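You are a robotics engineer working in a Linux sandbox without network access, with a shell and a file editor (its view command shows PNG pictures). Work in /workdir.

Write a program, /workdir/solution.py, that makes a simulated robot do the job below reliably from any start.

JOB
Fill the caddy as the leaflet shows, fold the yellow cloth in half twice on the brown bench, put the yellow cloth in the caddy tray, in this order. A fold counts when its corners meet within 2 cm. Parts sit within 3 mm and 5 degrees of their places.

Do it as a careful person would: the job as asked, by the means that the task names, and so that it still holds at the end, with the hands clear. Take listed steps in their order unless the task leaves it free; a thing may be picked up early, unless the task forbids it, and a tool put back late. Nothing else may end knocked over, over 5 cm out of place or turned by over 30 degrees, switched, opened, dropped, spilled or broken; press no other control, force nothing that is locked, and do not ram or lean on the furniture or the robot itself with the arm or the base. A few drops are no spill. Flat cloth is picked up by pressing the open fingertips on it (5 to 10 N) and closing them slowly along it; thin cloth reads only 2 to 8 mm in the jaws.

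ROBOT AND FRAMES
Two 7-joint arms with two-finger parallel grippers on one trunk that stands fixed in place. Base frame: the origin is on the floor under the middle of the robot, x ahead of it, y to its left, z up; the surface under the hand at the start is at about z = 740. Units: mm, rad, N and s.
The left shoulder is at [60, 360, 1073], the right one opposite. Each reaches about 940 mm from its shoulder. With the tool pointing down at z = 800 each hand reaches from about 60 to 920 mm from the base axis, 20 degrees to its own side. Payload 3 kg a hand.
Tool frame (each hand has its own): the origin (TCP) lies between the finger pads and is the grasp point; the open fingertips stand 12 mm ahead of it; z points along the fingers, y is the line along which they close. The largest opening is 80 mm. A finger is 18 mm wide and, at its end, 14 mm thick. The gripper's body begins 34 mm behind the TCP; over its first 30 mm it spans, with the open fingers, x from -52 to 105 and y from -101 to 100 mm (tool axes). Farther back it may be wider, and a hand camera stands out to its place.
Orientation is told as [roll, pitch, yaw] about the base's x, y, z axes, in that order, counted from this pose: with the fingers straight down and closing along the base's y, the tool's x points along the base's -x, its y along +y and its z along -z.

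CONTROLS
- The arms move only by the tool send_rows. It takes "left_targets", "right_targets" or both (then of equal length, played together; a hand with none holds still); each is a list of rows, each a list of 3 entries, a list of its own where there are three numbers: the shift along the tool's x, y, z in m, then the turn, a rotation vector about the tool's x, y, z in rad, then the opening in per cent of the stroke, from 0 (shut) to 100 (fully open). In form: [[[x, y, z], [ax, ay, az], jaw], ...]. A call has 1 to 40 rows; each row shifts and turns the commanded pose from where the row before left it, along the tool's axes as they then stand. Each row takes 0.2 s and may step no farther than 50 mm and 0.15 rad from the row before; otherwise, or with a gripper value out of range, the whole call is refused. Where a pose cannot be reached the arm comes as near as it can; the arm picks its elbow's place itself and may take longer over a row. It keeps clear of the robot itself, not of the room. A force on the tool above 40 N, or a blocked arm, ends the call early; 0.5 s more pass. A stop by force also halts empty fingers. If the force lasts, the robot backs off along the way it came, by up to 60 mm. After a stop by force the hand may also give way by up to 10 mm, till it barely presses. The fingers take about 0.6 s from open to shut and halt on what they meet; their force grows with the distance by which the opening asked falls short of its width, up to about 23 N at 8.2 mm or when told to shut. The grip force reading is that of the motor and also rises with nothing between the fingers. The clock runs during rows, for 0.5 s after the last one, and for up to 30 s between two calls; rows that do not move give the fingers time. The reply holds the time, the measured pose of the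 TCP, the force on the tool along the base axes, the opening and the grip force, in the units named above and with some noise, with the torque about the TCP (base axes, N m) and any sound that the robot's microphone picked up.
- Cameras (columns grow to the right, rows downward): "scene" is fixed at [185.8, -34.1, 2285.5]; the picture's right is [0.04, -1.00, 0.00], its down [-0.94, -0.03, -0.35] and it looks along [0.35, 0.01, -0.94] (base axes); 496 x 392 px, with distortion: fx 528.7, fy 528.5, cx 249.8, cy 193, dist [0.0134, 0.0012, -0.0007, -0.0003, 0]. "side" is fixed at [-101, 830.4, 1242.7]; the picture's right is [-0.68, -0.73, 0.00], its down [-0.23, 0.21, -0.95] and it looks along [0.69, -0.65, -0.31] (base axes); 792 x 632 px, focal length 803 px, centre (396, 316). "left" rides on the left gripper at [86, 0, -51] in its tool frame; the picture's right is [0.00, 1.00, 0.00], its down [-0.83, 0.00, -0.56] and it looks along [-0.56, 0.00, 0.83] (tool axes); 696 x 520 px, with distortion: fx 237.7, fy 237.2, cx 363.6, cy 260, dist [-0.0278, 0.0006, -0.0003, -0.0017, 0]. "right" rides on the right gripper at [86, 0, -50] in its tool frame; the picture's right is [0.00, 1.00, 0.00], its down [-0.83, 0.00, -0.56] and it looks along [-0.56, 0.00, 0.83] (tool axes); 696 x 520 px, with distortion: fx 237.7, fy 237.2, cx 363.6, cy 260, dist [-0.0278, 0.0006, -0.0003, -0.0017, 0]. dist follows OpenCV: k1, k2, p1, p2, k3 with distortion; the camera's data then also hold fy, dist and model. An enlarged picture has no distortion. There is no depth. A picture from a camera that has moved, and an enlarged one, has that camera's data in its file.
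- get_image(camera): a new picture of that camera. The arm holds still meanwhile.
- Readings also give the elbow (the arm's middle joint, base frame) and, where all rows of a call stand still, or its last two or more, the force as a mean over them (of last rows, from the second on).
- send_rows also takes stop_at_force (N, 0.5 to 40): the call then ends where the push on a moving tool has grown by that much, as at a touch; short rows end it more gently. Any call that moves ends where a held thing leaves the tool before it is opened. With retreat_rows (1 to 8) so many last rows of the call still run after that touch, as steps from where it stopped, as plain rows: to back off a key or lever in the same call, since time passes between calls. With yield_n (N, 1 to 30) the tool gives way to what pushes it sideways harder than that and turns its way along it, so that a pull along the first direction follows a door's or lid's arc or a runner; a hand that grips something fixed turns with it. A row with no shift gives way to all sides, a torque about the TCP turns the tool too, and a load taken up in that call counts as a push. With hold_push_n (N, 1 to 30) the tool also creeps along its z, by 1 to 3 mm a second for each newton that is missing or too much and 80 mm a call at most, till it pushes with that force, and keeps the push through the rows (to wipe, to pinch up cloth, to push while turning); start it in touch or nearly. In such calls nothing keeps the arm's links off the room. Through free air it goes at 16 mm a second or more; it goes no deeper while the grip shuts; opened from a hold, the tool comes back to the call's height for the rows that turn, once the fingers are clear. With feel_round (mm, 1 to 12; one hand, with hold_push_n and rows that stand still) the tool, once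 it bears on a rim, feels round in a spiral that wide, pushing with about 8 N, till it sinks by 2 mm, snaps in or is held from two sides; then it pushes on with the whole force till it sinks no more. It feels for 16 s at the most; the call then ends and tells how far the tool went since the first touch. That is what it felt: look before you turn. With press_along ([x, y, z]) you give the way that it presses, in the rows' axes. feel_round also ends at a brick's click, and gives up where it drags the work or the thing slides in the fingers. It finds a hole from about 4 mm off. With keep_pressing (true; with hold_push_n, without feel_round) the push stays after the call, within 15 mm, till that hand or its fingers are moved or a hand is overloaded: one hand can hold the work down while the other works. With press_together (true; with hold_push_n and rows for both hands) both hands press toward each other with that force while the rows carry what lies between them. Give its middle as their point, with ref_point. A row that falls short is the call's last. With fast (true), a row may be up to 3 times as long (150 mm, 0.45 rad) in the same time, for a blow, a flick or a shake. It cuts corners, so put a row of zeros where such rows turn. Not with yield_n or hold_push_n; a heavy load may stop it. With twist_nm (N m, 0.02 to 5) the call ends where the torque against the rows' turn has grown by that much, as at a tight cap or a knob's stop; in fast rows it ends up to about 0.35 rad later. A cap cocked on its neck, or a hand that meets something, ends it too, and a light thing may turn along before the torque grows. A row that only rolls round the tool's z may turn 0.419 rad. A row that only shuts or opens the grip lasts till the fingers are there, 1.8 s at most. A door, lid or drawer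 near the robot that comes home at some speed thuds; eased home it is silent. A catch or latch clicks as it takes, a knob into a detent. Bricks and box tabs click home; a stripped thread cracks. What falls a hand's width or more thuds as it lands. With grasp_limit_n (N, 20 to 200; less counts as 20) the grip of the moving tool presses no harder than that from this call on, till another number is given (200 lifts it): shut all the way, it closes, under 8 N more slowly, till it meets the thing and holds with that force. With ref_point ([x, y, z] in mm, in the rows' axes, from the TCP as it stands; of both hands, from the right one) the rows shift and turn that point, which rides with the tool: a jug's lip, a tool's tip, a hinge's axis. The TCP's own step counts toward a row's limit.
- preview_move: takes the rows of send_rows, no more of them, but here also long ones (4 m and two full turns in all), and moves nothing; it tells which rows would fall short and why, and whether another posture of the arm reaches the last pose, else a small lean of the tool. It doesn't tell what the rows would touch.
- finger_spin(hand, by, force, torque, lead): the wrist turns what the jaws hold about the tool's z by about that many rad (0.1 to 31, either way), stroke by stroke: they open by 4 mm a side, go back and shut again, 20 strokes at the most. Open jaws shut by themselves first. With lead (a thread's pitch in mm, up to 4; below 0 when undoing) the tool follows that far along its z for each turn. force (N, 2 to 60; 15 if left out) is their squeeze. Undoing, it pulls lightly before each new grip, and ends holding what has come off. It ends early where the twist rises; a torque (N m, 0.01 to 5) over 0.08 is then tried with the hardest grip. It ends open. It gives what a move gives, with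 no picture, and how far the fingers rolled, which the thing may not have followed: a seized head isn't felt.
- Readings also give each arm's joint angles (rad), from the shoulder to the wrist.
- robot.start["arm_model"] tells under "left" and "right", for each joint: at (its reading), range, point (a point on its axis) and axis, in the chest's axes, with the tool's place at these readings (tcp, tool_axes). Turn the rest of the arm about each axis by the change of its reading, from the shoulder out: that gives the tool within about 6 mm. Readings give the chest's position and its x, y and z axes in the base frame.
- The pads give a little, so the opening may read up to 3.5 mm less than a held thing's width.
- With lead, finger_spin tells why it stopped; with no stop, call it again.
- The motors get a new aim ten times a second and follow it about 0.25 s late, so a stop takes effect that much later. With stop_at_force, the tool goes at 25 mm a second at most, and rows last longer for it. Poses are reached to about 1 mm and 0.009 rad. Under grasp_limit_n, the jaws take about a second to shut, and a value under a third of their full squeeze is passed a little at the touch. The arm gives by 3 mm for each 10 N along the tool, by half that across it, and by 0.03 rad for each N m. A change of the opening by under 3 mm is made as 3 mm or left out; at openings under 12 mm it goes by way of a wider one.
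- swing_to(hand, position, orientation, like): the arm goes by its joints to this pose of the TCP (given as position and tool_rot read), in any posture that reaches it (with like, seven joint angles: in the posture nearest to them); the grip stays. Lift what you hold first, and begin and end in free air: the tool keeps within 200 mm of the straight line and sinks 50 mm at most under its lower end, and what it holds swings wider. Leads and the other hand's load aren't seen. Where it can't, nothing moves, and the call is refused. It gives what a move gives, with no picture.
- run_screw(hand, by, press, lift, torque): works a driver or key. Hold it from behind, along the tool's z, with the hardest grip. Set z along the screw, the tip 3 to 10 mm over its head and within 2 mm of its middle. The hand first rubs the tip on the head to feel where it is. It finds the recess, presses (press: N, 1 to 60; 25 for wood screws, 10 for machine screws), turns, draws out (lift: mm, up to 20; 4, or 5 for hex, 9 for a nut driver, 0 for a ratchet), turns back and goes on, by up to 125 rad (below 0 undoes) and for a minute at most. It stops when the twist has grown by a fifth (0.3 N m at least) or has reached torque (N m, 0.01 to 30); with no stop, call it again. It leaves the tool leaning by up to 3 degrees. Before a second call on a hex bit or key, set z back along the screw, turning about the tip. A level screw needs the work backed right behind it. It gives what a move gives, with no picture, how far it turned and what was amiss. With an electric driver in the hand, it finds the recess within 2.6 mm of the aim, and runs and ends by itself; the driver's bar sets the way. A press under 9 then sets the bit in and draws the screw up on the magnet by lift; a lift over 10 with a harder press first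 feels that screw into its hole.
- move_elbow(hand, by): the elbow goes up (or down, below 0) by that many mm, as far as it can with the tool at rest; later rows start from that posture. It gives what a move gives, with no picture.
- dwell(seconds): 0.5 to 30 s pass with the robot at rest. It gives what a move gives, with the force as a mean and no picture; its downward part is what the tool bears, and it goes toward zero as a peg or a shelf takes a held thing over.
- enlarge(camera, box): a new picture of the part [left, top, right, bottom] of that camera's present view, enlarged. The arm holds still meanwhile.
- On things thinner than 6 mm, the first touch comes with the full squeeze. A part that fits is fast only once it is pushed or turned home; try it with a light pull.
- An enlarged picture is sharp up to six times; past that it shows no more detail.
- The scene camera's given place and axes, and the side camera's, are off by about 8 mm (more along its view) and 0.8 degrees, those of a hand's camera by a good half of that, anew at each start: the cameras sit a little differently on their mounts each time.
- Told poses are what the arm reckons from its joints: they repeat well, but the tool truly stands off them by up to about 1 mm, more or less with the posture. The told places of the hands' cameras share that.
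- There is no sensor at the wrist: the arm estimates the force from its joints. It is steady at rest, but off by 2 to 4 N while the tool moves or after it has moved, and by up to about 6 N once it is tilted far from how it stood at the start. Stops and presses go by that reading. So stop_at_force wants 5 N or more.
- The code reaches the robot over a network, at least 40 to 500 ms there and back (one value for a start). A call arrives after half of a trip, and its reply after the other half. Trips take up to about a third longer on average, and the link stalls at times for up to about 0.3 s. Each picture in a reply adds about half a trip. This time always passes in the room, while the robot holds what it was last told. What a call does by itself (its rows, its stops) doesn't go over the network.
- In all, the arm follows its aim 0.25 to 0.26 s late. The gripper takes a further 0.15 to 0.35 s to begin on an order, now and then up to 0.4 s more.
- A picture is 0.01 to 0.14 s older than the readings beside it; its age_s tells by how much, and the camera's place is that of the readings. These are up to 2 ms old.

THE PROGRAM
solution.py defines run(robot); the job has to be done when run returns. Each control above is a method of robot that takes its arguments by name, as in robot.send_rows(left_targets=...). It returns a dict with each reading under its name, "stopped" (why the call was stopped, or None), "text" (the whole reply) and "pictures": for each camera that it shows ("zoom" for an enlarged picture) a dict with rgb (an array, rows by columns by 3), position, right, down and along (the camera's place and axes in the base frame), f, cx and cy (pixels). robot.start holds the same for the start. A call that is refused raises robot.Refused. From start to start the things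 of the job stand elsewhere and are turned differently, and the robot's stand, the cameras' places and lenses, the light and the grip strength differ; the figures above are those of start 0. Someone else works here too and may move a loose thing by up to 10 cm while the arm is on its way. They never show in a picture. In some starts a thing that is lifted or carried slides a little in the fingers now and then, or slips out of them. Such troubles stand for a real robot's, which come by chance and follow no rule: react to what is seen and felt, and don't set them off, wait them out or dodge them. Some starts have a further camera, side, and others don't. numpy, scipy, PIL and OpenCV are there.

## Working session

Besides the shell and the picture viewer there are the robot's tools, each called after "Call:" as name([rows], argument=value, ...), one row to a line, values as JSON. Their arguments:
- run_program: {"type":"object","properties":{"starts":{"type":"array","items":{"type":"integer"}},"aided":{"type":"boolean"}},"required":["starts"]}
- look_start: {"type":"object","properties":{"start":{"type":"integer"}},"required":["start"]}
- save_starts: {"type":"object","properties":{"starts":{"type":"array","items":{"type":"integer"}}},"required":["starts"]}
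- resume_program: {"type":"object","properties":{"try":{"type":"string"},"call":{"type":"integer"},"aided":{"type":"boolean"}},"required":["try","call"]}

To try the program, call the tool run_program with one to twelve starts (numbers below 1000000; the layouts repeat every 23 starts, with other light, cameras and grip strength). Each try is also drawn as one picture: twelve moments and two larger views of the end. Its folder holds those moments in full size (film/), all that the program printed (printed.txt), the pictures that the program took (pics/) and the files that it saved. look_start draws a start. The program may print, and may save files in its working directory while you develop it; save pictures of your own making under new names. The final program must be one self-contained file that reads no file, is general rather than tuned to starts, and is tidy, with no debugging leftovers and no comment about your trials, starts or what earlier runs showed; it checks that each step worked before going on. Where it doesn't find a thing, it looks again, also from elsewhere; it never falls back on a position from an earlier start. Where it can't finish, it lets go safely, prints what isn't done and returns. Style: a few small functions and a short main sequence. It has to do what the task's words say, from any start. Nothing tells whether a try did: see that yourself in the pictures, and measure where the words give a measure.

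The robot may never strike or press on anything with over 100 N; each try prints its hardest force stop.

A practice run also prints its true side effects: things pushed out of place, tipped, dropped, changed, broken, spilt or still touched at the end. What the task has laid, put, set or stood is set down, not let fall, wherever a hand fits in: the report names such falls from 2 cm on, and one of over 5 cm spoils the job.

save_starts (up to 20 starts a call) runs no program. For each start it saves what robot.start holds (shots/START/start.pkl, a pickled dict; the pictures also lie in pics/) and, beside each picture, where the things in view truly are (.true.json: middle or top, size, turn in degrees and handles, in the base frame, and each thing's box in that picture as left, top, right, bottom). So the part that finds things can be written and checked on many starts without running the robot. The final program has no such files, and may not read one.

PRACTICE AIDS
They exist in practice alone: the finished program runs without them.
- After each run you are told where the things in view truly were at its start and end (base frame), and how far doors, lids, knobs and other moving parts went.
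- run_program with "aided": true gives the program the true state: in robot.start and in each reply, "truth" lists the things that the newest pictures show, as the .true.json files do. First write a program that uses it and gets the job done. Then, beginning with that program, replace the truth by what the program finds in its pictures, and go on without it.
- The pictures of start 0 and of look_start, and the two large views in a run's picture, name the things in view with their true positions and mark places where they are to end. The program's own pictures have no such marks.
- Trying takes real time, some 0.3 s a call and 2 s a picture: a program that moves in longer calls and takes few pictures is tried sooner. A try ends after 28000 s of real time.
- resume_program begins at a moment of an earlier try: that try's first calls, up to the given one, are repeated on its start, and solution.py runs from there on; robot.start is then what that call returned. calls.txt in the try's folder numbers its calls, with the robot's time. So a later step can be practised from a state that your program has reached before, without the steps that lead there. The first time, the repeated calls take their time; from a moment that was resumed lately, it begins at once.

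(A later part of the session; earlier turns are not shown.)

```bash
cd /workdir; wc -l dev/core.py dev/items.py dev/fill.py dev/cloth.py dev/full.py dev/dbg.py; cat dev/b.sh; cat dev/full.py; cat dev/dbg.py
```

```text
  330 dev/core.py
  347 dev/items.py
  613 dev/fill.py
  608 dev/cloth.py
   21 dev/full.py
   81 dev/dbg.py
 2000 total
cd /workdir; f=""; for n in "$@"; do f="$f dev/$n.py"; done; cat $f > solution.py && python -c "import solution" && wc -l solution.py


_open_out = open_out
T0 = []


def open_out(*a):
    if time.time() - T0[0] > 2400:
        raise Exception("out of time")
    return _open_out(*a)


def run(robot):
    T0.append(time.time())
    bot, scene = Bot(robot), Scene()
    calibrate_cameras(bot, scene, survey(bot, scene))
    find_front(bot, scene)
    fill_caddy(bot, scene)
    log("FILLED", round(time.time() - T0[0]))
    fold_and_stow(bot, scene)
    log("DONE")


# ---- dev only
import pickle, traceback, time, re
LOG = []
VIEWS = []
BOT = [None]
np.set_printoptions(suppress=True, linewidth=200, precision=2)


def log(*a):
    LOG.append(f"[{BOT[0].state['time_s']:.0f} c{BOT[0].calls}] " + " ".join(str(x) for x in a).replace("array", "").replace("np.float64", "").replace("np.float32", ""))
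    open("log.txt", "w").write("\n".join(LOG) + "\n")


def truth(bot, key):
    for t in bot.state.get("truth") or []:
        if t["name"].endswith(key):
            return t


def tr(bot, part):
    t = truth(bot, part.name.split()[-1])
    return t and f"TRUE {t['centre']} tilt {t['tilt']} z {t['foot_top_z']}"


def trc(bot):
    t = truth(bot, "cloth")
    return t and f"TRUE {[[int(x) for x in c] for c in t['own_corners']]} open {t['lies_open']} top {t['top_z']}"


def gaps(bot):
    return [round(bot.gap(h), 1) for h in HANDS]


def rel(bot):
    if not truth(bot, "cloth"):
        return None
    c = vec(*truth(bot, "cloth")["own_corners"])
    d = norm(c[:, None, :2] - c[:, :2])
    return f"HALF {np.sort(d, 1)[:, 1].max():.0f} MISS {d.max():.0f} {c.astype(int).tolist()}"


_call, _look, _init = Bot.call, Bot.look, Bot.__init__


def call_(self, name, **args):
    r = _call(self, name, **args)
    self.calls += 1
    if r.get("stopped") and "as much as was asked" not in r["stopped"]:
        log("STOPPED", r["stopped"][:200])
    return r


def look_(self, *a, **k):
    v = _look(self, *a, **k)
    pic = dict(v.picture)
    pic["rgb"] = cv2.imencode(".png", pic["rgb"])[1]
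    VIEWS.append(dict(pic=pic, hand=v.hand, tool=v.tool, mount=self.mount.get(v.hand), mounts=dict(self.mount), truth=self.state.get("truth"), call=self.calls, t=self.state["time_s"]))
    return v


def init_(self, robot):
    self.calls = 0
    BOT[0] = self
    _init(self, robot)


Bot.call, Bot.look, Bot.__init__ = call_, look_, init_
_run = run


def run(robot):
    t0 = time.time()
    try:
        _run(robot)
    except Exception:
        log(traceback.format_exc())
        print(traceback.format_exc()[-60:])
    log("real", round(time.time() - t0))
    pickle.dump(VIEWS, open("views.pkl", "wb"))
```

```bash
cd /workdir; cat dev/core.py
```

```text
from collections import namedtuple
from functools import cached_property
from itertools import islice, permutations, product

import cv2
import numpy as np
from scipy.ndimage import gaussian_filter, gaussian_filter1d, maximum_filter, maximum_filter1d, minimum_filter1d, uniform_filter1d
from scipy.optimize import least_squares
from scipy.spatial.transform import Rotation

HANDS = ("left", "right")
SIDE = {"left": 1, "right": -1}
DOWN = np.diag([-1.0, 1.0, -1.0])
UP = np.array([0.0, 0.0, 1.0])
LEVEL = np.eye(3)
BENCH = 740.0
CHANCE = np.random.default_rng(0)


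class Trouble(Exception):
    """A step could not be completed."""


# ---------------------------------------------------------------- geometry

def first(items):
    return items[0]


def vec(*a):
    return np.array(a, float)


def at(xy, z):
    return vec(xy[0], xy[1], z)


def norm(v):
    return np.linalg.norm(v, axis=-1)


def unit(v):
    return v / (norm(v)[..., None] + 1e-12)


def turn(rotvec):
    return Rotation.from_rotvec(rotvec).as_matrix()


def ahead(heading):
    return turn(heading * UP)[:, 0]


def circle(n):
    a = np.arange(n) * 2 * np.pi / n
    return np.column_stack([np.cos(a), np.sin(a), 0 * a])


def grid(xs, ys):
    return np.stack(np.meshgrid(xs, ys, [0.0], indexing="ij"), -1).reshape(-1, 3)


def square(span, step):
    return grid(*[np.arange(-span, span + step / 2, step)] * 2)


def aim(yaw=0.0, tilt=0.0):
    """Tool axes with the fingers leaning forward by tilt, then turned about the vertical by yaw."""
    return turn(yaw * UP) @ turn([0, -tilt, 0]) @ DOWN


def yaw_of(hand, axes):
    """The tool's yaw, counted on the side to which this wrist can turn."""
    middle = -0.9 * SIDE[hand]
    return (np.arctan2(-axes[0, 1], axes[1, 1]) - middle + np.pi) % (2 * np.pi) - np.pi + middle


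def blend(hand, one, another, shares):
    """Tool axes on the way from one to another."""
    yaw = yaw_of(hand, another) - yaw_of(hand, one)
    lean = Rotation.from_matrix(one.T @ turn(-yaw * UP) @ another).as_rotvec()
    return [turn(yaw * t * UP) @ one @ turn(lean * t) for t in shares]


def shoulder(hand):
    return vec(60, 360 * SIDE[hand], 1073)


def bearing(hand, point):
    d = point[:2] - shoulder(hand)[:2]
    return np.arctan2(d[1], d[0])


def spare_reach(hand, point, axes):
    """How many mm the arm could still stretch at this pose."""
    d = point - 207 * axes[:, 2] - shoulder(hand)
    along = d @ axes[:, 2]
    return 715 - np.hypot(along, np.sqrt(d @ d - along ** 2) - 88)


def within_reach(hand, position, axes):
    """The pose, drawn toward the shoulder as far as the arm needs."""
    while spare_reach(hand, position, axes) < 25:
        position = position + 10 * unit(shoulder(hand) - position + [0, 0, -200]) * [1, 1, 0.1]
    return position, axes


# Balls (x, y, z, radius) that fill a hand and its wrist, in tool axes.
HAND_BALLS = vec((0, 0, -8, 22), *[(0, y, -66, 42) for y in (-66, -33, 0, 33, 66)], (60, 0, -75, 35), (100, 0, -75, 38),
                 *[(0, 0, z, 58) for z in (-130, -180, -230)])


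def room_between(one, another):
    """The distance between two hands, each given as (position, axes)."""
    a, b = (position + HAND_BALLS[:, :3] @ axes.T for position, axes in (one, another))
    return (norm(a[:, None] - b) - HAND_BALLS[:, 3] - HAND_BALLS[:, 3:]).min()


# ---------------------------------------------------------------- cameras

def sample(image, pixels):
    """Interpolated values of an image at pixels of any shape; zero outside it."""
    flat = pixels.reshape(-1, 2)
    padded = np.zeros((len(flat) // 1000 * 1000 + 1000, 2), np.float32)
    padded[:len(flat)] = flat
    out = cv2.remap(image, padded.reshape(-1, 1000, 2), None, cv2.INTER_LINEAR)
    return out.reshape((-1,) + image.shape[2:])[:len(flat)].reshape(pixels.shape[:-1] + image.shape[2:])


class View:
    """A picture with its camera model; mount is the correction of the camera's told place."""

    def __init__(self, picture, mount=np.zeros(6), hand=None, tool=None):
        self.picture, self.hand, self.tool = picture, hand, tool
        self.rgb = picture["rgb"]
        self.focal = vec(picture["f"], picture.get("fy", picture["f"]))
        self.centre = vec(picture["cx"], picture["cy"])
        self.dist = np.asarray(picture.get("dist", np.zeros(5)), float)
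        self.maps = {}
        self.remount(mount)

    def remount(self, mount):
        told = np.column_stack([self.picture[k] for k in ("right", "down", "along")])
        self.axes = told @ turn(mount[3:])
        self.eye = self.picture["position"] + told @ mount[:3]

    def pixels(self, points):
        c = (np.asarray(points, float) - self.eye) @ self.axes
        x, y = (np.clip(c[..., k] / np.maximum(c[..., 2], 1e-3), -2.2, 2.2) for k in (0, 1))
        k1, k2, p1, p2, k3 = self.dist
        s = x * x + y * y
        g = 1 + s * (k1 + s * (k2 + s * k3))
        u = x * g + 2 * p1 * x * y + p2 * (s + 2 * x * x)
        v = y * g + p1 * (s + 2 * y * y) + 2 * p2 * x * y
        return np.stack([u, v], -1) * self.focal + self.centre

    def rays(self, pixels):
        n = (np.asarray(pixels, float).reshape(-1, 1, 2) - self.centre) / self.focal
        n = cv2.undistortPoints(n, LEVEL, self.dist)[:, 0]
        return np.column_stack([n, np.ones(len(n))]) @ self.axes.T

    def on_level(self, pixels, z):
        d = self.rays(pixels)
        return self.eye + d * ((z - self.eye[2]) / d[:, 2])[:, None]

    def shows(self, pixels):
        return sample(self.open, pixels) > 0.99

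    @cached_property
    def open(self):
        """One where the view is not blocked by the hand's own fingers and body."""
        mask = np.ones(self.rgb.shape[:2], np.uint8)
        if self.tool:
            position, axes, gap = self.tool
            finger = [(x, gap / 2 + y, z) for x in (-12, 12) for y, z in ((-2, 15), (17, 15), (-2, -12), (8, -34), (42, -34))]
            body = [(x, y, z) for x, z in ((-40, -32), (22, -32), (22, -60)) for y in (-110, 110)]
            for part in (vec(*finger), vec(*finger) * [1, -1, 1], vec(*body)):
                cv2.fillConvexPoly(mask, cv2.convexHull(self.pixels(position + part @ axes.T).astype(np.int32)), 0)
        return mask.astype(np.float32)

    @cached_property
    def soft(self):
        return cv2.GaussianBlur(self.rgb.astype(np.float32), (0, 0), 0.7)

    @cached_property
    def tint(self):
        """Colours relative to the bench's: log ratios red/green and blue/green, and log brightness."""
        px = self.pixels(grid(np.arange(540, 1000, 8), np.arange(-320, 320, 8) + np.clip(self.eye[1], -200, 200)) + BENCH * UP)
        rgb = sample(self.soft, px[self.shows(px)]) + 1
        warm = (rgb[:, 0] > 1.1 * rgb[:, 2]) & (rgb[:, 0] < 2 * rgb[:, 2])
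        bench = np.median(rgb[warm], 0) if warm.sum() > 20 else vec(170, 140, 120)
        f = np.log((self.soft + 12) / (bench + 12))
        return np.stack([f[..., 0] - f[..., 1], f[..., 2] - f[..., 1], f.mean(-1)], -1).astype(np.float32)

    def edges(self, points, across, reach, brighter=False):
        """Finds the strongest edge within reach (mm) across each point.

        Returns which were found, and for these the normal of the plane through the eye and the edge, in camera axes."""
        pixel = norm(points - self.eye)[:, None] / self.focal[0]
        t = np.linspace(-1, 1, 61) * (reach + 3 * pixel)
        px = self.pixels(points[:, None] + t[..., None] * across[:, None])
        slope = np.gradient(np.sqrt(sample(self.soft, px)), axis=1) / ((t[:, 1:2] - t[:, :1]) / pixel)[..., None]
        strength = np.maximum(slope.sum(2), 0) / 1.7 if brighter else norm(slope)
        best = np.argmax(strength * (np.abs(t) <= reach + pixel), 1)[:, None]
        peak, where = np.take_along_axis(strength, best, 1), np.take_along_axis(t, best, 1)
        weight = np.maximum(strength - 0.6 * peak, 0) * (np.abs(t - where) < 2 * pixel) + 1e-9
        ray = unit(points + across * ((t * weight).sum(1) / weight.sum(1))[:, None] - self.eye)
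        found = (peak[:, 0] > 0.2) & self.shows(px[:, 10]) & self.shows(px[:, -11])
        return found, unit(across - ray * (across * ray).sum(1)[:, None])[found] @ self.axes

    def miss(self, points, planes):
        """How far (mm) the points lie off the planes that edges gave."""
        return (((points - self.eye) @ self.axes) * planes).sum(1)


# ---------------------------------------------------------------- the robot

class Bot:
    """Absolute moves and calibrated views on top of the robot's controls."""

    def __init__(self, robot):
        self.robot = robot
        self.state = dict(robot.start)
        self.jaw = {h: min(80.0, self.gap(h)) for h in HANDS}
        self.mount = {h: np.zeros(6) for h in HANDS}
        self.early = {}
        for h in HANDS:
            picture = self.state["pictures"].get(h) or self.call("get_image", camera=h)["pictures"][h]
            self.early[h] = View(picture), self.pos(h), self.rot(h)

    def call(self, name, **args):
        reply = getattr(self.robot, name)(**args)
        self.state.update(reply)
        return reply

    def pos(self, hand):
        return vec(*self.state[hand + "_position"])

    def rot(self, hand):
        return Rotation.from_euler("xyz", self.state[hand + "_tool_rot"]).as_matrix() @ DOWN

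    def gap(self, hand):
        return self.state[hand + "_finger_gap"]

    def force(self, hand):
        return vec(*self.state[hand + "_ft_force"])

    def look(self, hand, points=None):
        """A picture of the hand's camera: whole, or enlarged to the given points."""
        if points is None:
            picture = self.call("get_image", camera=hand)["pictures"][hand]
        else:
            picture = self.call("enlarge", camera=hand, box=self.box_round(hand, points))["pictures"]["zoom"]
        return View(picture, self.mount[hand], hand, (self.pos(hand), self.rot(hand), self.gap(hand)))

    def box_round(self, hand, points):
        """The part of the hand camera's present view that holds the points, worked out from its first picture."""
        view, position, axes = self.early[hand]
        view.remount(self.mount[hand])
        size = vec(*view.rgb.shape[1::-1])
        px = np.clip(view.pixels(position + (points - self.pos(hand)) @ self.rot(hand) @ axes.T), 0, size)
        half = size / 2 * np.clip((np.ptp(px, axis=0) / size).max() * 1.1, 1 / 5, 0.9)
        middle = np.clip((px.min(0) + px.max(0)) / 2, half, size - half)
        return [int(round(v)) for v in np.r_[middle - half, middle + half]]

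    def rows(self, paths, step, spin):
        """Rows for {hand: [(position, axes, opening in mm), ...]}; None keeps a value."""
        now = {h: (self.pos(h), self.rot(h), self.jaw[h]) for h in paths}
        rows = {h: [] for h in paths}
        for k in range(max(map(len, paths.values()))):
            legs, n = {}, 1
            for h, path in paths.items():
                goal = path[min(k, len(path) - 1)]
                (p0, r0, _), now[h] = now[h], tuple(a if b is None else b for a, b in zip(now[h], goal))
                p, r, _ = now[h]
                yaw = yaw_of(h, r) - yaw_of(h, r0)
                lean = Rotation.from_matrix(r0.T @ turn(-yaw * UP) @ r).magnitude()
                legs[h] = p - p0, r0, r
                n = max(n, int(np.ceil(max(norm(p - p0) / step, (abs(yaw) + lean) / spin))))
            for h, (shift, r0, r) in legs.items():
                axes = blend(h, r0, r, np.arange(n + 1) / n)
                rows[h] += [[(a.T @ shift / n / 1000).tolist(), Rotation.from_matrix(a.T @ b).as_rotvec().tolist(),
                             float(now[h][2]) / 0.8] for a, b in zip(axes, axes[1:])]
        return rows

    def keeps_apart(self, rows):
        """Whether the rows leave room between the hands."""
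        poses = {h: (self.pos(h), self.rot(h)) for h in HANDS}
        least = min(room_between(*poses.values()) - 2, 10)
        for step in zip(*rows.values()):
            for h, (shift, spin, _) in zip(rows, step):
                poses[h] = poses[h][0] + poses[h][1] @ shift * 1000, poses[h][1] @ turn(spin)
            if room_between(*poses.values()) < least:
                return False
        return True

    def reaches(self, paths):
        """Whether the hands could follow these paths."""
        rows = self.rows(paths, 120, 0.4)
        return self.keeps_apart(rows) and "every row is in reach" in self.robot.preview_move(
            **{h + "_targets": r[:40] for h, r in rows.items()})["text"]

    def play(self, rows, **options):
        if not self.keeps_apart(rows):
            raise Trouble("the hands would meet")
        for i in range(0, max(map(len, rows.values())), 40):
            part = {h: r[i:i + 40] for h, r in rows.items()}
            reply = self.call("send_rows", **{h + "_targets": r for h, r in part.items()}, **options)
            self.jaw.update({h: r[-1][2] * 0.8 for h, r in part.items()})
            if reply["stopped"]:
                return reply["stopped"]

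    def both(self, paths, step=45.0, spin=0.145, **options):
        """Moves the hands together; returns why the move was stopped, if it was."""
        return self.play(self.rows(paths, step, spin), **options)

    def move(self, hand, *path, **options):
        return self.both({hand: path}, **options)

    def grip(self, hand, opening, **options):
        return self.play({hand: [[[0, 0, 0], [0, 0, 0], opening / 0.8]]}, **options)

    def swing(self, hand, position, axes, like):
        """Goes to a pose in the arm's posture nearest to the given joint angles."""
        angles = Rotation.from_matrix(axes @ DOWN).as_euler("xyz")
        try:
            self.call("swing_to", hand=hand, position=position.tolist(), orientation=angles.tolist(), like=like)
        except self.robot.Refused as refusal:
            log("REFUSED", refusal)
            self.move(hand, (position, axes, None))
```

```bash
cd /workdir; cat dev/items.py
```

```text
# ---------------------------------------------------------------- the parts and the caddy

# Mean and spread of each colour, as View.tint gives it.
COLOURS = {
    "amber": ((0.26, -0.35, -0.80), (0.13, 0.19, 0.33)), "cream": ((-0.10, 0.05, 0.12), (0.05, 0.06, 0.30)),
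    "black": ((-0.13, 0.16, -0.90), (0.08, 0.09, 0.50)), "bristle": ((-0.06, -0.04, 0.08), (0.04, 0.055, 0.32)),
    "metal": ((-0.16, 0.16, 0.05), (0.06, 0.08, 0.32)), "red": ((0.75, -0.05, -0.75), (0.25, 0.12, 0.40)),
    "orange": ((0.33, -0.52, -0.30), (0.14, 0.24, 0.38)), "green": ((-0.38, 0.03, -0.45), (0.13, 0.09, 0.45)),
    "blue": ((-0.47, 0.60, -0.35), (0.17, 0.20, 0.45)), "white": ((-0.16, 0.15, 0.38), (0.06, 0.07, 0.22)),
}
BLOCK = BENCH + 27.5
SEAT = BENCH + 8


def likeness(view, colour):
    """A map of how much each pixel looks like the colour."""
    if colour not in view.maps:
        mean, spread = COLOURS[colour]
        view.maps[colour] = (np.exp(-(((view.tint - mean) / spread) ** 2).sum(2) / 3) * view.open).astype(np.float32)
    return view.maps[colour]


def upright(axes):
    return axes[2, 2] > 0.995


def stands(foot, axes):
    """Whether a part in this pose stands squarely on the bench."""
    return axes[2, 2] > 0.9999 and foot[2] == BENCH


def sticks_out(points, foot, axes):
    """Which points of a part show, given that it may sit in a hole."""
    return points[:, 2] > BLOCK * (upright(axes) and abs(foot[2] - SEAT) < 4)


def round_the_axis(z, r, ways):
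    """Points (or directions) with the given heights and radii, each in all the level ways."""
    return (z[:, None, None] * UP + r[:, None, None] * ways).reshape(-1, 3)


def across_rings(points, eye):
    """The outward way across the pictures of circles round the z axis."""
    way = unit(np.cross(np.cross(UP, points), points - eye))
    return way * np.sign((way[:, :2] * points[:, :2]).sum(1))[:, None]


class Part:
    """A solid of revolution. outline lists (height, radius, colour of the piece that ends there) from the foot up."""

    brighter = False

    def __init__(self, name, hole, hold, outline):
        self.name, self.hole, self.bore, self.hold = name, vec(*hole[:2], 0), hole[2], hold
        self.corners = vec((0, 0), *[o[:2] for o in outline])
        colours = np.array([o[2] for o in outline])
        steps = np.diff(self.corners, axis=0)
        self.faces = unit(steps[:, ::-1] * [-1, 1])
        self.banded = colours[1:] != colours[:-1]
        counts = np.ceil(norm(steps) / 8).astype(int) * (norm(steps) > 2)
        piece = np.repeat(np.arange(len(steps)), counts)
        share = np.concatenate([(np.arange(n) + 0.5) / max(n, 1) for n in counts])
        self.z, self.r = (self.corners[piece] + share[:, None] * steps[piece]).T
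        self.nz, self.nr = self.faces[piece].T
        self.points, self.normals = round_the_axis(self.z, self.r, circle(14)), round_the_axis(self.nz, self.nr, circle(14))
        self.areas = np.repeat(self.r * norm(steps)[piece] / counts[piece], 14)
        self.colours = np.repeat(colours[piece], 14)
        self.height, self.radius = self.corners.max(0)
        self.colour = max(set(colours) - {"cream", "metal"}, key=lambda c: self.areas[self.colours == c].sum())

    def width(self, height):
        """How thick the part is for fingers at this height."""
        return 2 * np.interp(height + np.arange(-10, 11), *self.corners.T).max()

    def grips(self):
        """The heights at which the part is thick and even enough for the fingers."""
        return [h for h in np.arange(self.hold % 8 + 16, self.height - 4, 8) if np.interp(h, *self.corners.T) > max(7, self.width(h) / 2 - 1)]

    def hold_at(self, tilt):
        """The height to grip at, so that the top stays clear of the gripper's body."""
        return max(self.hold, (self.corners[:, 0] - (31 - self.corners[:, 1] * abs(np.sin(tilt))) / np.cos(tilt)).max())

    def scores(self, view, foot, shifts, axes=LEVEL):
        """How well the picture's colours agree with the part at each shift from foot."""
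        points, normals = foot + self.points @ axes.T, self.normals @ axes.T
        facing = (normals * unit(view.eye - points)).sum(1)
        weight = self.areas * facing * (facing > 0.3) * sticks_out(points, foot, axes)
        total, shares = np.zeros(len(shifts)), 1e-9
        for colour in set(self.colours[weight > 0]):
            alike, mine = likeness(view, colour), self.colours == colour
            inside, rim = mine & (weight > 0), mine & (np.abs(facing) < 0.25) & (self.areas > 12)
            share = np.sqrt(weight[inside].sum())
            total += sample(alike, view.pixels(shifts[:, None] + points[inside])) @ weight[inside] / share
            if rim.any():
                total -= share * sample(alike, view.pixels(shifts[:, None] + points[rim] + 4 * normals[rim])).mean(1)
            shares += share
        return total / shares

    def contour(self, eye):
        """Points on the flanks, rims and colour borders that show from eye, and the ways across them (own axes)."""
        cos = (self.r - self.nz * (eye[2] - self.z) / (self.nr + 1e-9)) / (norm(eye[:2]) + 1e-9)
        on = np.abs(cos) < 0.9
        angle = np.arctan2(eye[1], eye[0]) + np.arccos(cos[on])[:, None] * [-1, 1]
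        ways = np.stack([np.cos(angle), np.sin(angle), 0 * angle], -1)
        rims = round_the_axis(*self.corners[1:-1].T, circle(32))
        below, above = ((round_the_axis(*f.T, circle(32)) * unit(eye - rims)).sum(1) for f in (self.faces[:-1], self.faces[1:]))
        bend = self.faces[1:, 0] * self.faces[:-1, 1] - self.faces[1:, 1] * self.faces[:-1, 0]
        rims = rims[(below * above < 0) & np.repeat(bend > 0.4, 32) | (np.minimum(below, above) > 0.3) & np.repeat(self.banded, 32)]
        return (np.vstack([round_the_axis(self.z[on], self.r[on], ways), rims]),
                np.vstack([round_the_axis(self.nz[on], self.nr[on], ways), across_rings(rims, eye)]))

    def balls(self, foot, axes):
        """Balls (x, y, z, radius) that fill the part."""
        return np.column_stack([foot + self.z[:, None] * axes[:, 2], self.r])

    def box(self, foot, axes=LEVEL, margin=8):
        return foot + np.vstack([(self.radius + margin) * circle(8) + z * UP for z in (-margin, self.height + margin)]) @ axes.T


class Hole:
    """The rim of a part's hole; it is looked for and measured like a part."""

    brighter, hold = True, 0.0

    def __init__(self, radius):
        self.radius = radius

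    def scores(self, view, centre, shifts, axes=LEVEL):
        inner, outer = (view.pixels(centre + shifts[:, None] + (self.radius + d) * circle(20)) for d in (-2.2, 2.2))
        step = (sample(view.tint[..., 2], outer) - sample(view.tint[..., 2], inner)) * view.shows(outer) * view.shows(inner)
        return np.clip(step / 0.3, -1, 1).mean(1) - 0.3

    def contour(self, eye):
        return self.radius * circle(48), across_rings(self.radius * circle(48), eye)


# In the leaflet's order: the hole's place from the caddy's middle with its radius, the lowest height to grip at, the outline.
PARTS = [
    Part("oil bottle", (-77.5, 40, 20.5), 94, [
        (0.3, 19.3, "amber"), (23.5, 20.3, "amber"), (59.9, 20.1, "cream"), (65.2, 19.4, "amber"), (83.5, 10, "amber"),
        (83.6, 11.7, "black"), (99.2, 11.4, "black"), (100, 0, "black")]),
    Part("wax brush", (-75.5, -40, 10.5), 93, [
        (0.4, 9.5, "red"), (30.9, 9.5, "red"), (58.5, 7.6, "red"), (74.3, 9.9, "red"), (74.4, 10.3, "metal"), (91.7, 10.1, "metal"),
        (107.9, 11.4, "bristle"), (117.6, 8.8, "bristle"), (121.3, 0, "bristle")]),
    Part("touch-up pen", (-75.5, -103, 8.45), 88, [
        (0.8, 7.75, "orange"), (29.4, 8.35, "orange"), (69.7, 8.1, "cream"), (78.8, 8.4, "orange"), (110.7, 8.2, "orange"),
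        (111.6, 0, "orange")]),
    Part("wax tin", (-135.5, 85, 27.45), 28, [
        (0, 25.95, "metal"), (3.6, 26.9, "metal"), (31.4, 27.05, "green"), (42.1, 27.2, "metal"), (43, 23.7, "metal"), (43, 0, "green")]),
    Part("filler stick", (-138.5, -5, 14.5), 55, [
        (0.7, 13.4, "blue"), (21.5, 14.2, "blue"), (45.8, 14.15, "cream"), (77.1, 13.9, "blue"), (77.3, 0, "blue")]),
    Part("graphite puffer", (-138.5, -85, 12.5), 56, [
        (0.4, 11.5, "black"), (23.15, 12.3, "black"), (54.6, 12.2, "metal"), (61.75, 11.2, "black"), (67.4, 7.1, "black"),
        (75.8, 6.85, "white"), (78.5, 3.4, "white"), (95.6, 2, "white"), (96, 0, "white")]),
]
HOLE = {part: Hole(part.bore) for part in PARTS}
SEEN = 0.25


def fit(residuals, start):
    return least_squares(residuals, start, loss="soft_l1", f_scale=0.2).x


def search(thing, view, place, span, step=2.0, axes=LEVEL):
    """The best place for a part or a hole within span of place, and its score."""
    shifts = square(span, step)
    scores = thing.scores(view, place, shifts, axes)
    return place + shifts[scores.argmax()], scores.max()


def sight(thing, view, place, reach, axes=LEVEL):
    """The thing's own edge points that the view shows, and the planes in which it shows them."""
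    points, across = thing.contour((view.eye - place) @ axes)
    found, planes = view.edges(place + points @ axes.T, across @ axes.T, reach, thing.brighter)
    return points[found], planes


def sharpness(part, view, foot, axes, shifts):
    """How much of the part's contour lies on edges of the picture, at each shift from foot."""
    points, across = (a @ axes.T for a in part.contour((view.eye - foot) @ axes))
    one, another = (view.pixels(foot + shifts[:, None] + points + d * across) for d in (-0.7, 0.7))
    step = norm(np.sqrt(sample(view.soft, one)) - np.sqrt(sample(view.soft, another)))
    counted = sticks_out(foot + points, foot, axes)
    return (np.minimum(step / 1.5, 1) * view.shows(one) * view.shows(another)) @ counted / max(counted.sum(), 1)


def fit_pose(thing, views, place, axes=LEVEL, spread=vec(2.5, 2.5, 0, 0, 0)):
    """Fits a thing's place and axes to its edges. spread: how far they may shift (mm) and turn (rad) along its axes."""
    def pose(x):
        turned = axes @ turn(at(x[3:] * spread[3:], 0))
        return place + axes @ (x[:3] * spread[:3]) + thing.hold * (axes - turned)[:, 2], turned

    def residuals(x):
        moved, turned = pose(x)
        return np.concatenate([view.miss(moved + points @ turned.T, planes) for view, points, planes in seen] + [0.25 * x])

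    x = np.zeros(5)
    for reach in (2.6, 1.8, 1.2, 0.7):
        seen = [(view, *sight(thing, view, pose(x)[0], reach, pose(x)[1])) for view in views]
        x = fit(residuals, x)
    return pose(x)


def fit_caddy(views, free, middle, axes):
    """Fits the caddy's middle and axes to the rims of its free holes."""
    def residuals(x):
        turned = turn(x[3] / 100 * UP) @ axes
        misses = [view.miss(middle + x[:3] + turned @ p.hole + points, planes) for view, p, points, planes in rims]
        return np.concatenate(misses + [x * [0.05, 0.05, 0.5, 0.5]])

    x = np.zeros(4)
    for reach in (2.5, 1.2, 0.6):
        rims = [(view, p, *sight(HOLE[p], view, middle + x[:3] + turn(x[3] / 100 * UP) @ axes @ p.hole, reach)) for view in views for p in free]
        x = fit(residuals, x)
    return middle + x[:3], turn(x[3] / 100 * UP) @ axes


def scan_standing(part, views):
    """Searches the whole bench for a standing part, view by view; returns its foot and the score."""
    best = None, -1.0
    for view in views:
        for tile in grid(np.arange(580, 1000, 100), np.arange(-800, 900, 100)) + BENCH * UP:
            if norm((tile - view.eye)[:2]) < 560 and view.shows(view.pixels(tile + square(50, 50))).any():
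                best = max(best, search(part, view, tile, 50, 5 if part.radius < 15 else 8.3), key=lambda b: b[1])
    return best


def leaning(heading, lean):
    """The axes of a part whose top leans toward the heading; at a right angle it lies."""
    return turn(heading * UP) @ turn([0, lean, 0])


def say_in(view, points):
    """How much a view counts at these points: the nearer, the more."""
    return view.shows(view.pixels(points)) * np.minimum(280 / norm(points - view.eye), 1) ** 2.5


def best_views(views, points):
    """(weight, view) for the views that show the points best; the weights add up to nearly one."""
    says = sorted(((say_in(view, points).mean(), view) for view in views), key=first, reverse=True)[:3]
    return [(say / (sum(map(first, says)) + 0.1), view) for say, view in says]


def likely_places(part, views):
    """Places on or over the bench at which the views agree on the part's main colour."""
    xs, ys = np.arange(500, 1020, 6.0), np.arange(-1030, 850, 6.0)
    points = grid(xs, ys).reshape(len(xs), -1, 3) + (BENCH + vec(12, 26, 40, 54))[:, None, None, None] * UP
    says = [say_in(view, points) for view in views]
    alike = sum(say * sample(likeness(view, part.colour), view.pixels(points)) for say, view in zip(says, views)) / (sum(says) + 0.1)
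    alike = gaussian_filter(alike, (0, 1, 1)) - 1.3 * gaussian_filter(alike, (0, 7, 7))
    peaks = (alike == maximum_filter(alike, (7, 9, 9))) & (alike > 0.03)
    return points[peaks][np.argsort(-alike[peaks])[:6]]


def pose_near(part, views, place, headings, lean, resting):
    """The foot and axes at which the part takes in place and best fits the colours, resting on the bench or not."""
    def best_of(middles, heading, lean):
        axes, rest = leaning(heading, lean), BENCH + part.height / 2 * abs(np.cos(lean)) + part.radius * abs(np.sin(lean))
        middles[:, 2] = rest if resting else np.maximum(middles[:, 2], rest - 4)
        middles = np.unique(middles, axis=0)
        foot, shifts = middles.mean(0) - part.height / 2 * axes[:, 2], middles - middles.mean(0)
        scores = sum(weight * part.scores(view, foot, shifts, axes) for weight, view in weighted)
        return scores.max(), middles[scores.argmax()], heading, lean

    weighted = best_views(views, place + square(30, 30))
    cube, along = vec(*product((0, -1, 1), repeat=3)), np.linspace(-0.4, 0.4, 9)[:, None, None] * part.height
    tried = [best_of((place + along * leaning(heading, lean)[:, 2] + 6 * cube[::2]).reshape(-1, 3), heading, lean) for heading in headings]
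    for size in (8, 6, 4, 3, 2, 1):
        _, middle, heading, lean = max(tried, key=first)
        turns = np.unique(cube[:, :2] * [lean != 0, not resting], axis=0) * size / 45
        tried = [best_of(middle + size * cube, heading + a, lean + b) for a, b in turns]
    return middle - part.height / 2 * leaning(heading, lean)[:, 2], leaning(heading, lean)


def play_of(foot, axes):
    """How far a fit may shift and turn a part in this pose."""
    return vec(2.5, 2.5, 0.8, 0, 0) if stands(foot, axes) else vec(2.5, 2.5, 2.5, 0.03, 0.03)


def judge(part, views, foot, axes):
    """Fits a supposed pose to the edges. Returns (score, foot, axes); the score counts both colours and edges."""
    weighted, still = best_views(views, part.box(foot, axes, 0)), np.zeros((1, 3))
    fitted, axes = fit_pose(part, [view for weight, view in weighted if weight > 0.1], foot, axes, play_of(foot, axes))
    foot = at(fitted, foot[2]) if stands(foot, axes) else fitted
    colours, edges = sum(weight * np.r_[part.scores(view, foot, still, axes), sharpness(part, view, foot, axes, still)] for weight, view in weighted)
    return colours * edges, foot, axes


def scan_for(part, views, seat):
    """Searches for a part that may stand or lie on the bench, sit in its hole, or lean on something. Returns (score, foot, axes)."""
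    places, halves = likely_places(part, views), np.radians(np.arange(0, 360, 22.5)).reshape(2, -1)
    rests = [([0], 0), ([0], np.pi)] + [(half, np.pi / 2) for half in halves]
    resting = [pose_near(part, views, place, *rest, True) for place in places for rest in rests]
    aloft = [pose_near(part, views, place, half, lean, False) for place in places[:3] for half in halves for lean in (0.4, 1.2)]
    found = [(trust, judge(part, views, *pose)) for trust, poses in ((1.2, [(seat, LEVEL)]), (1, resting), (0.75, aloft)) for pose in poses]
    return max(found, key=lambda f: f[0] * f[1][0])[1]


def scan_for_caddy(views, free):
    """Searches for the pattern of the free and the filled holes; returns the caddy's middle, its axes and the score."""
    xs, ys = np.arange(400, 1100, 2.0), np.arange(-1000, 500, 2.0)
    best = None, None, -1.0
    for view in views:
        px = view.pixels(grid(xs, ys).reshape(len(xs), -1, 3) + BLOCK * UP)
        light, shown = sample(view.tint[..., 2], px), view.shows(px)
        rims = {p: sample(likeness(view, p.colour), px) if p not in free else 0 for p in PARTS}
        for part in free:
            for c in circle(16)[:, :2]:
                inner, outer = (np.rint(-c * (part.bore + d) / 2).astype(int) for d in (-3.5, 3.5))
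                step = (np.roll(light, outer, (0, 1)) - np.roll(light, inner, (0, 1))) * np.roll(shown, outer, (0, 1))
                rims[part] = rims[part] + np.clip(step / 0.3, -1, 1) * np.roll(shown, inner, (0, 1)) / 16
        for yaw in np.radians(np.arange(-40, 41, 2)):
            axes = turn(yaw * UP)
            total = sum(np.roll(rims[p], np.rint(-axes @ p.hole / 2).astype(int)[:2], (0, 1)) for p in PARTS) / len(PARTS)
            i, j = np.unravel_index(total.argmax(), total.shape)
            best = max(best, (vec(xs[i], ys[j], BLOCK), axes, total[i, j] - 0.3 - 0.02 * abs(yaw)), key=lambda b: b[2])
    return best


def calibrate(views, places):
    """Solves for both hand cameras' mounts and for the places of the things that their views show."""
    sightings = []
    for view in views:
        for thing, place in places.items():
            if norm(place - view.eye) < 480:
                found, score = search(thing, view, place, 22)
                if score > SEEN:
                    sightings.append((view, thing, *sight(thing, view, fit_pose(thing, [view], found)[0], 0.7)))
    things, spread = list(places), vec(4, 4, 4, 0.007, 0.007, 0.007)

    def unpack(x):
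        return ({h: x[6 * k:6 * k + 6] * spread for k, h in enumerate(HANDS)},
                {t: places[t] + at(x[12 + 2 * k:], 0) for k, t in enumerate(things)})

    def residuals(x):
        mounts, where = unpack(x)
        for view in views:
            view.remount(mounts[view.hand])
        misses = [view.miss(where[thing] + points, planes) for view, thing, points, planes in sightings]
        return np.concatenate(misses + [x[:12], x[12:] / 20])

    mounts, where = unpack(fit(residuals, np.zeros(12 + 2 * len(things))))
    for view in views:
        view.remount(mounts[view.hand])
    return mounts, where
```

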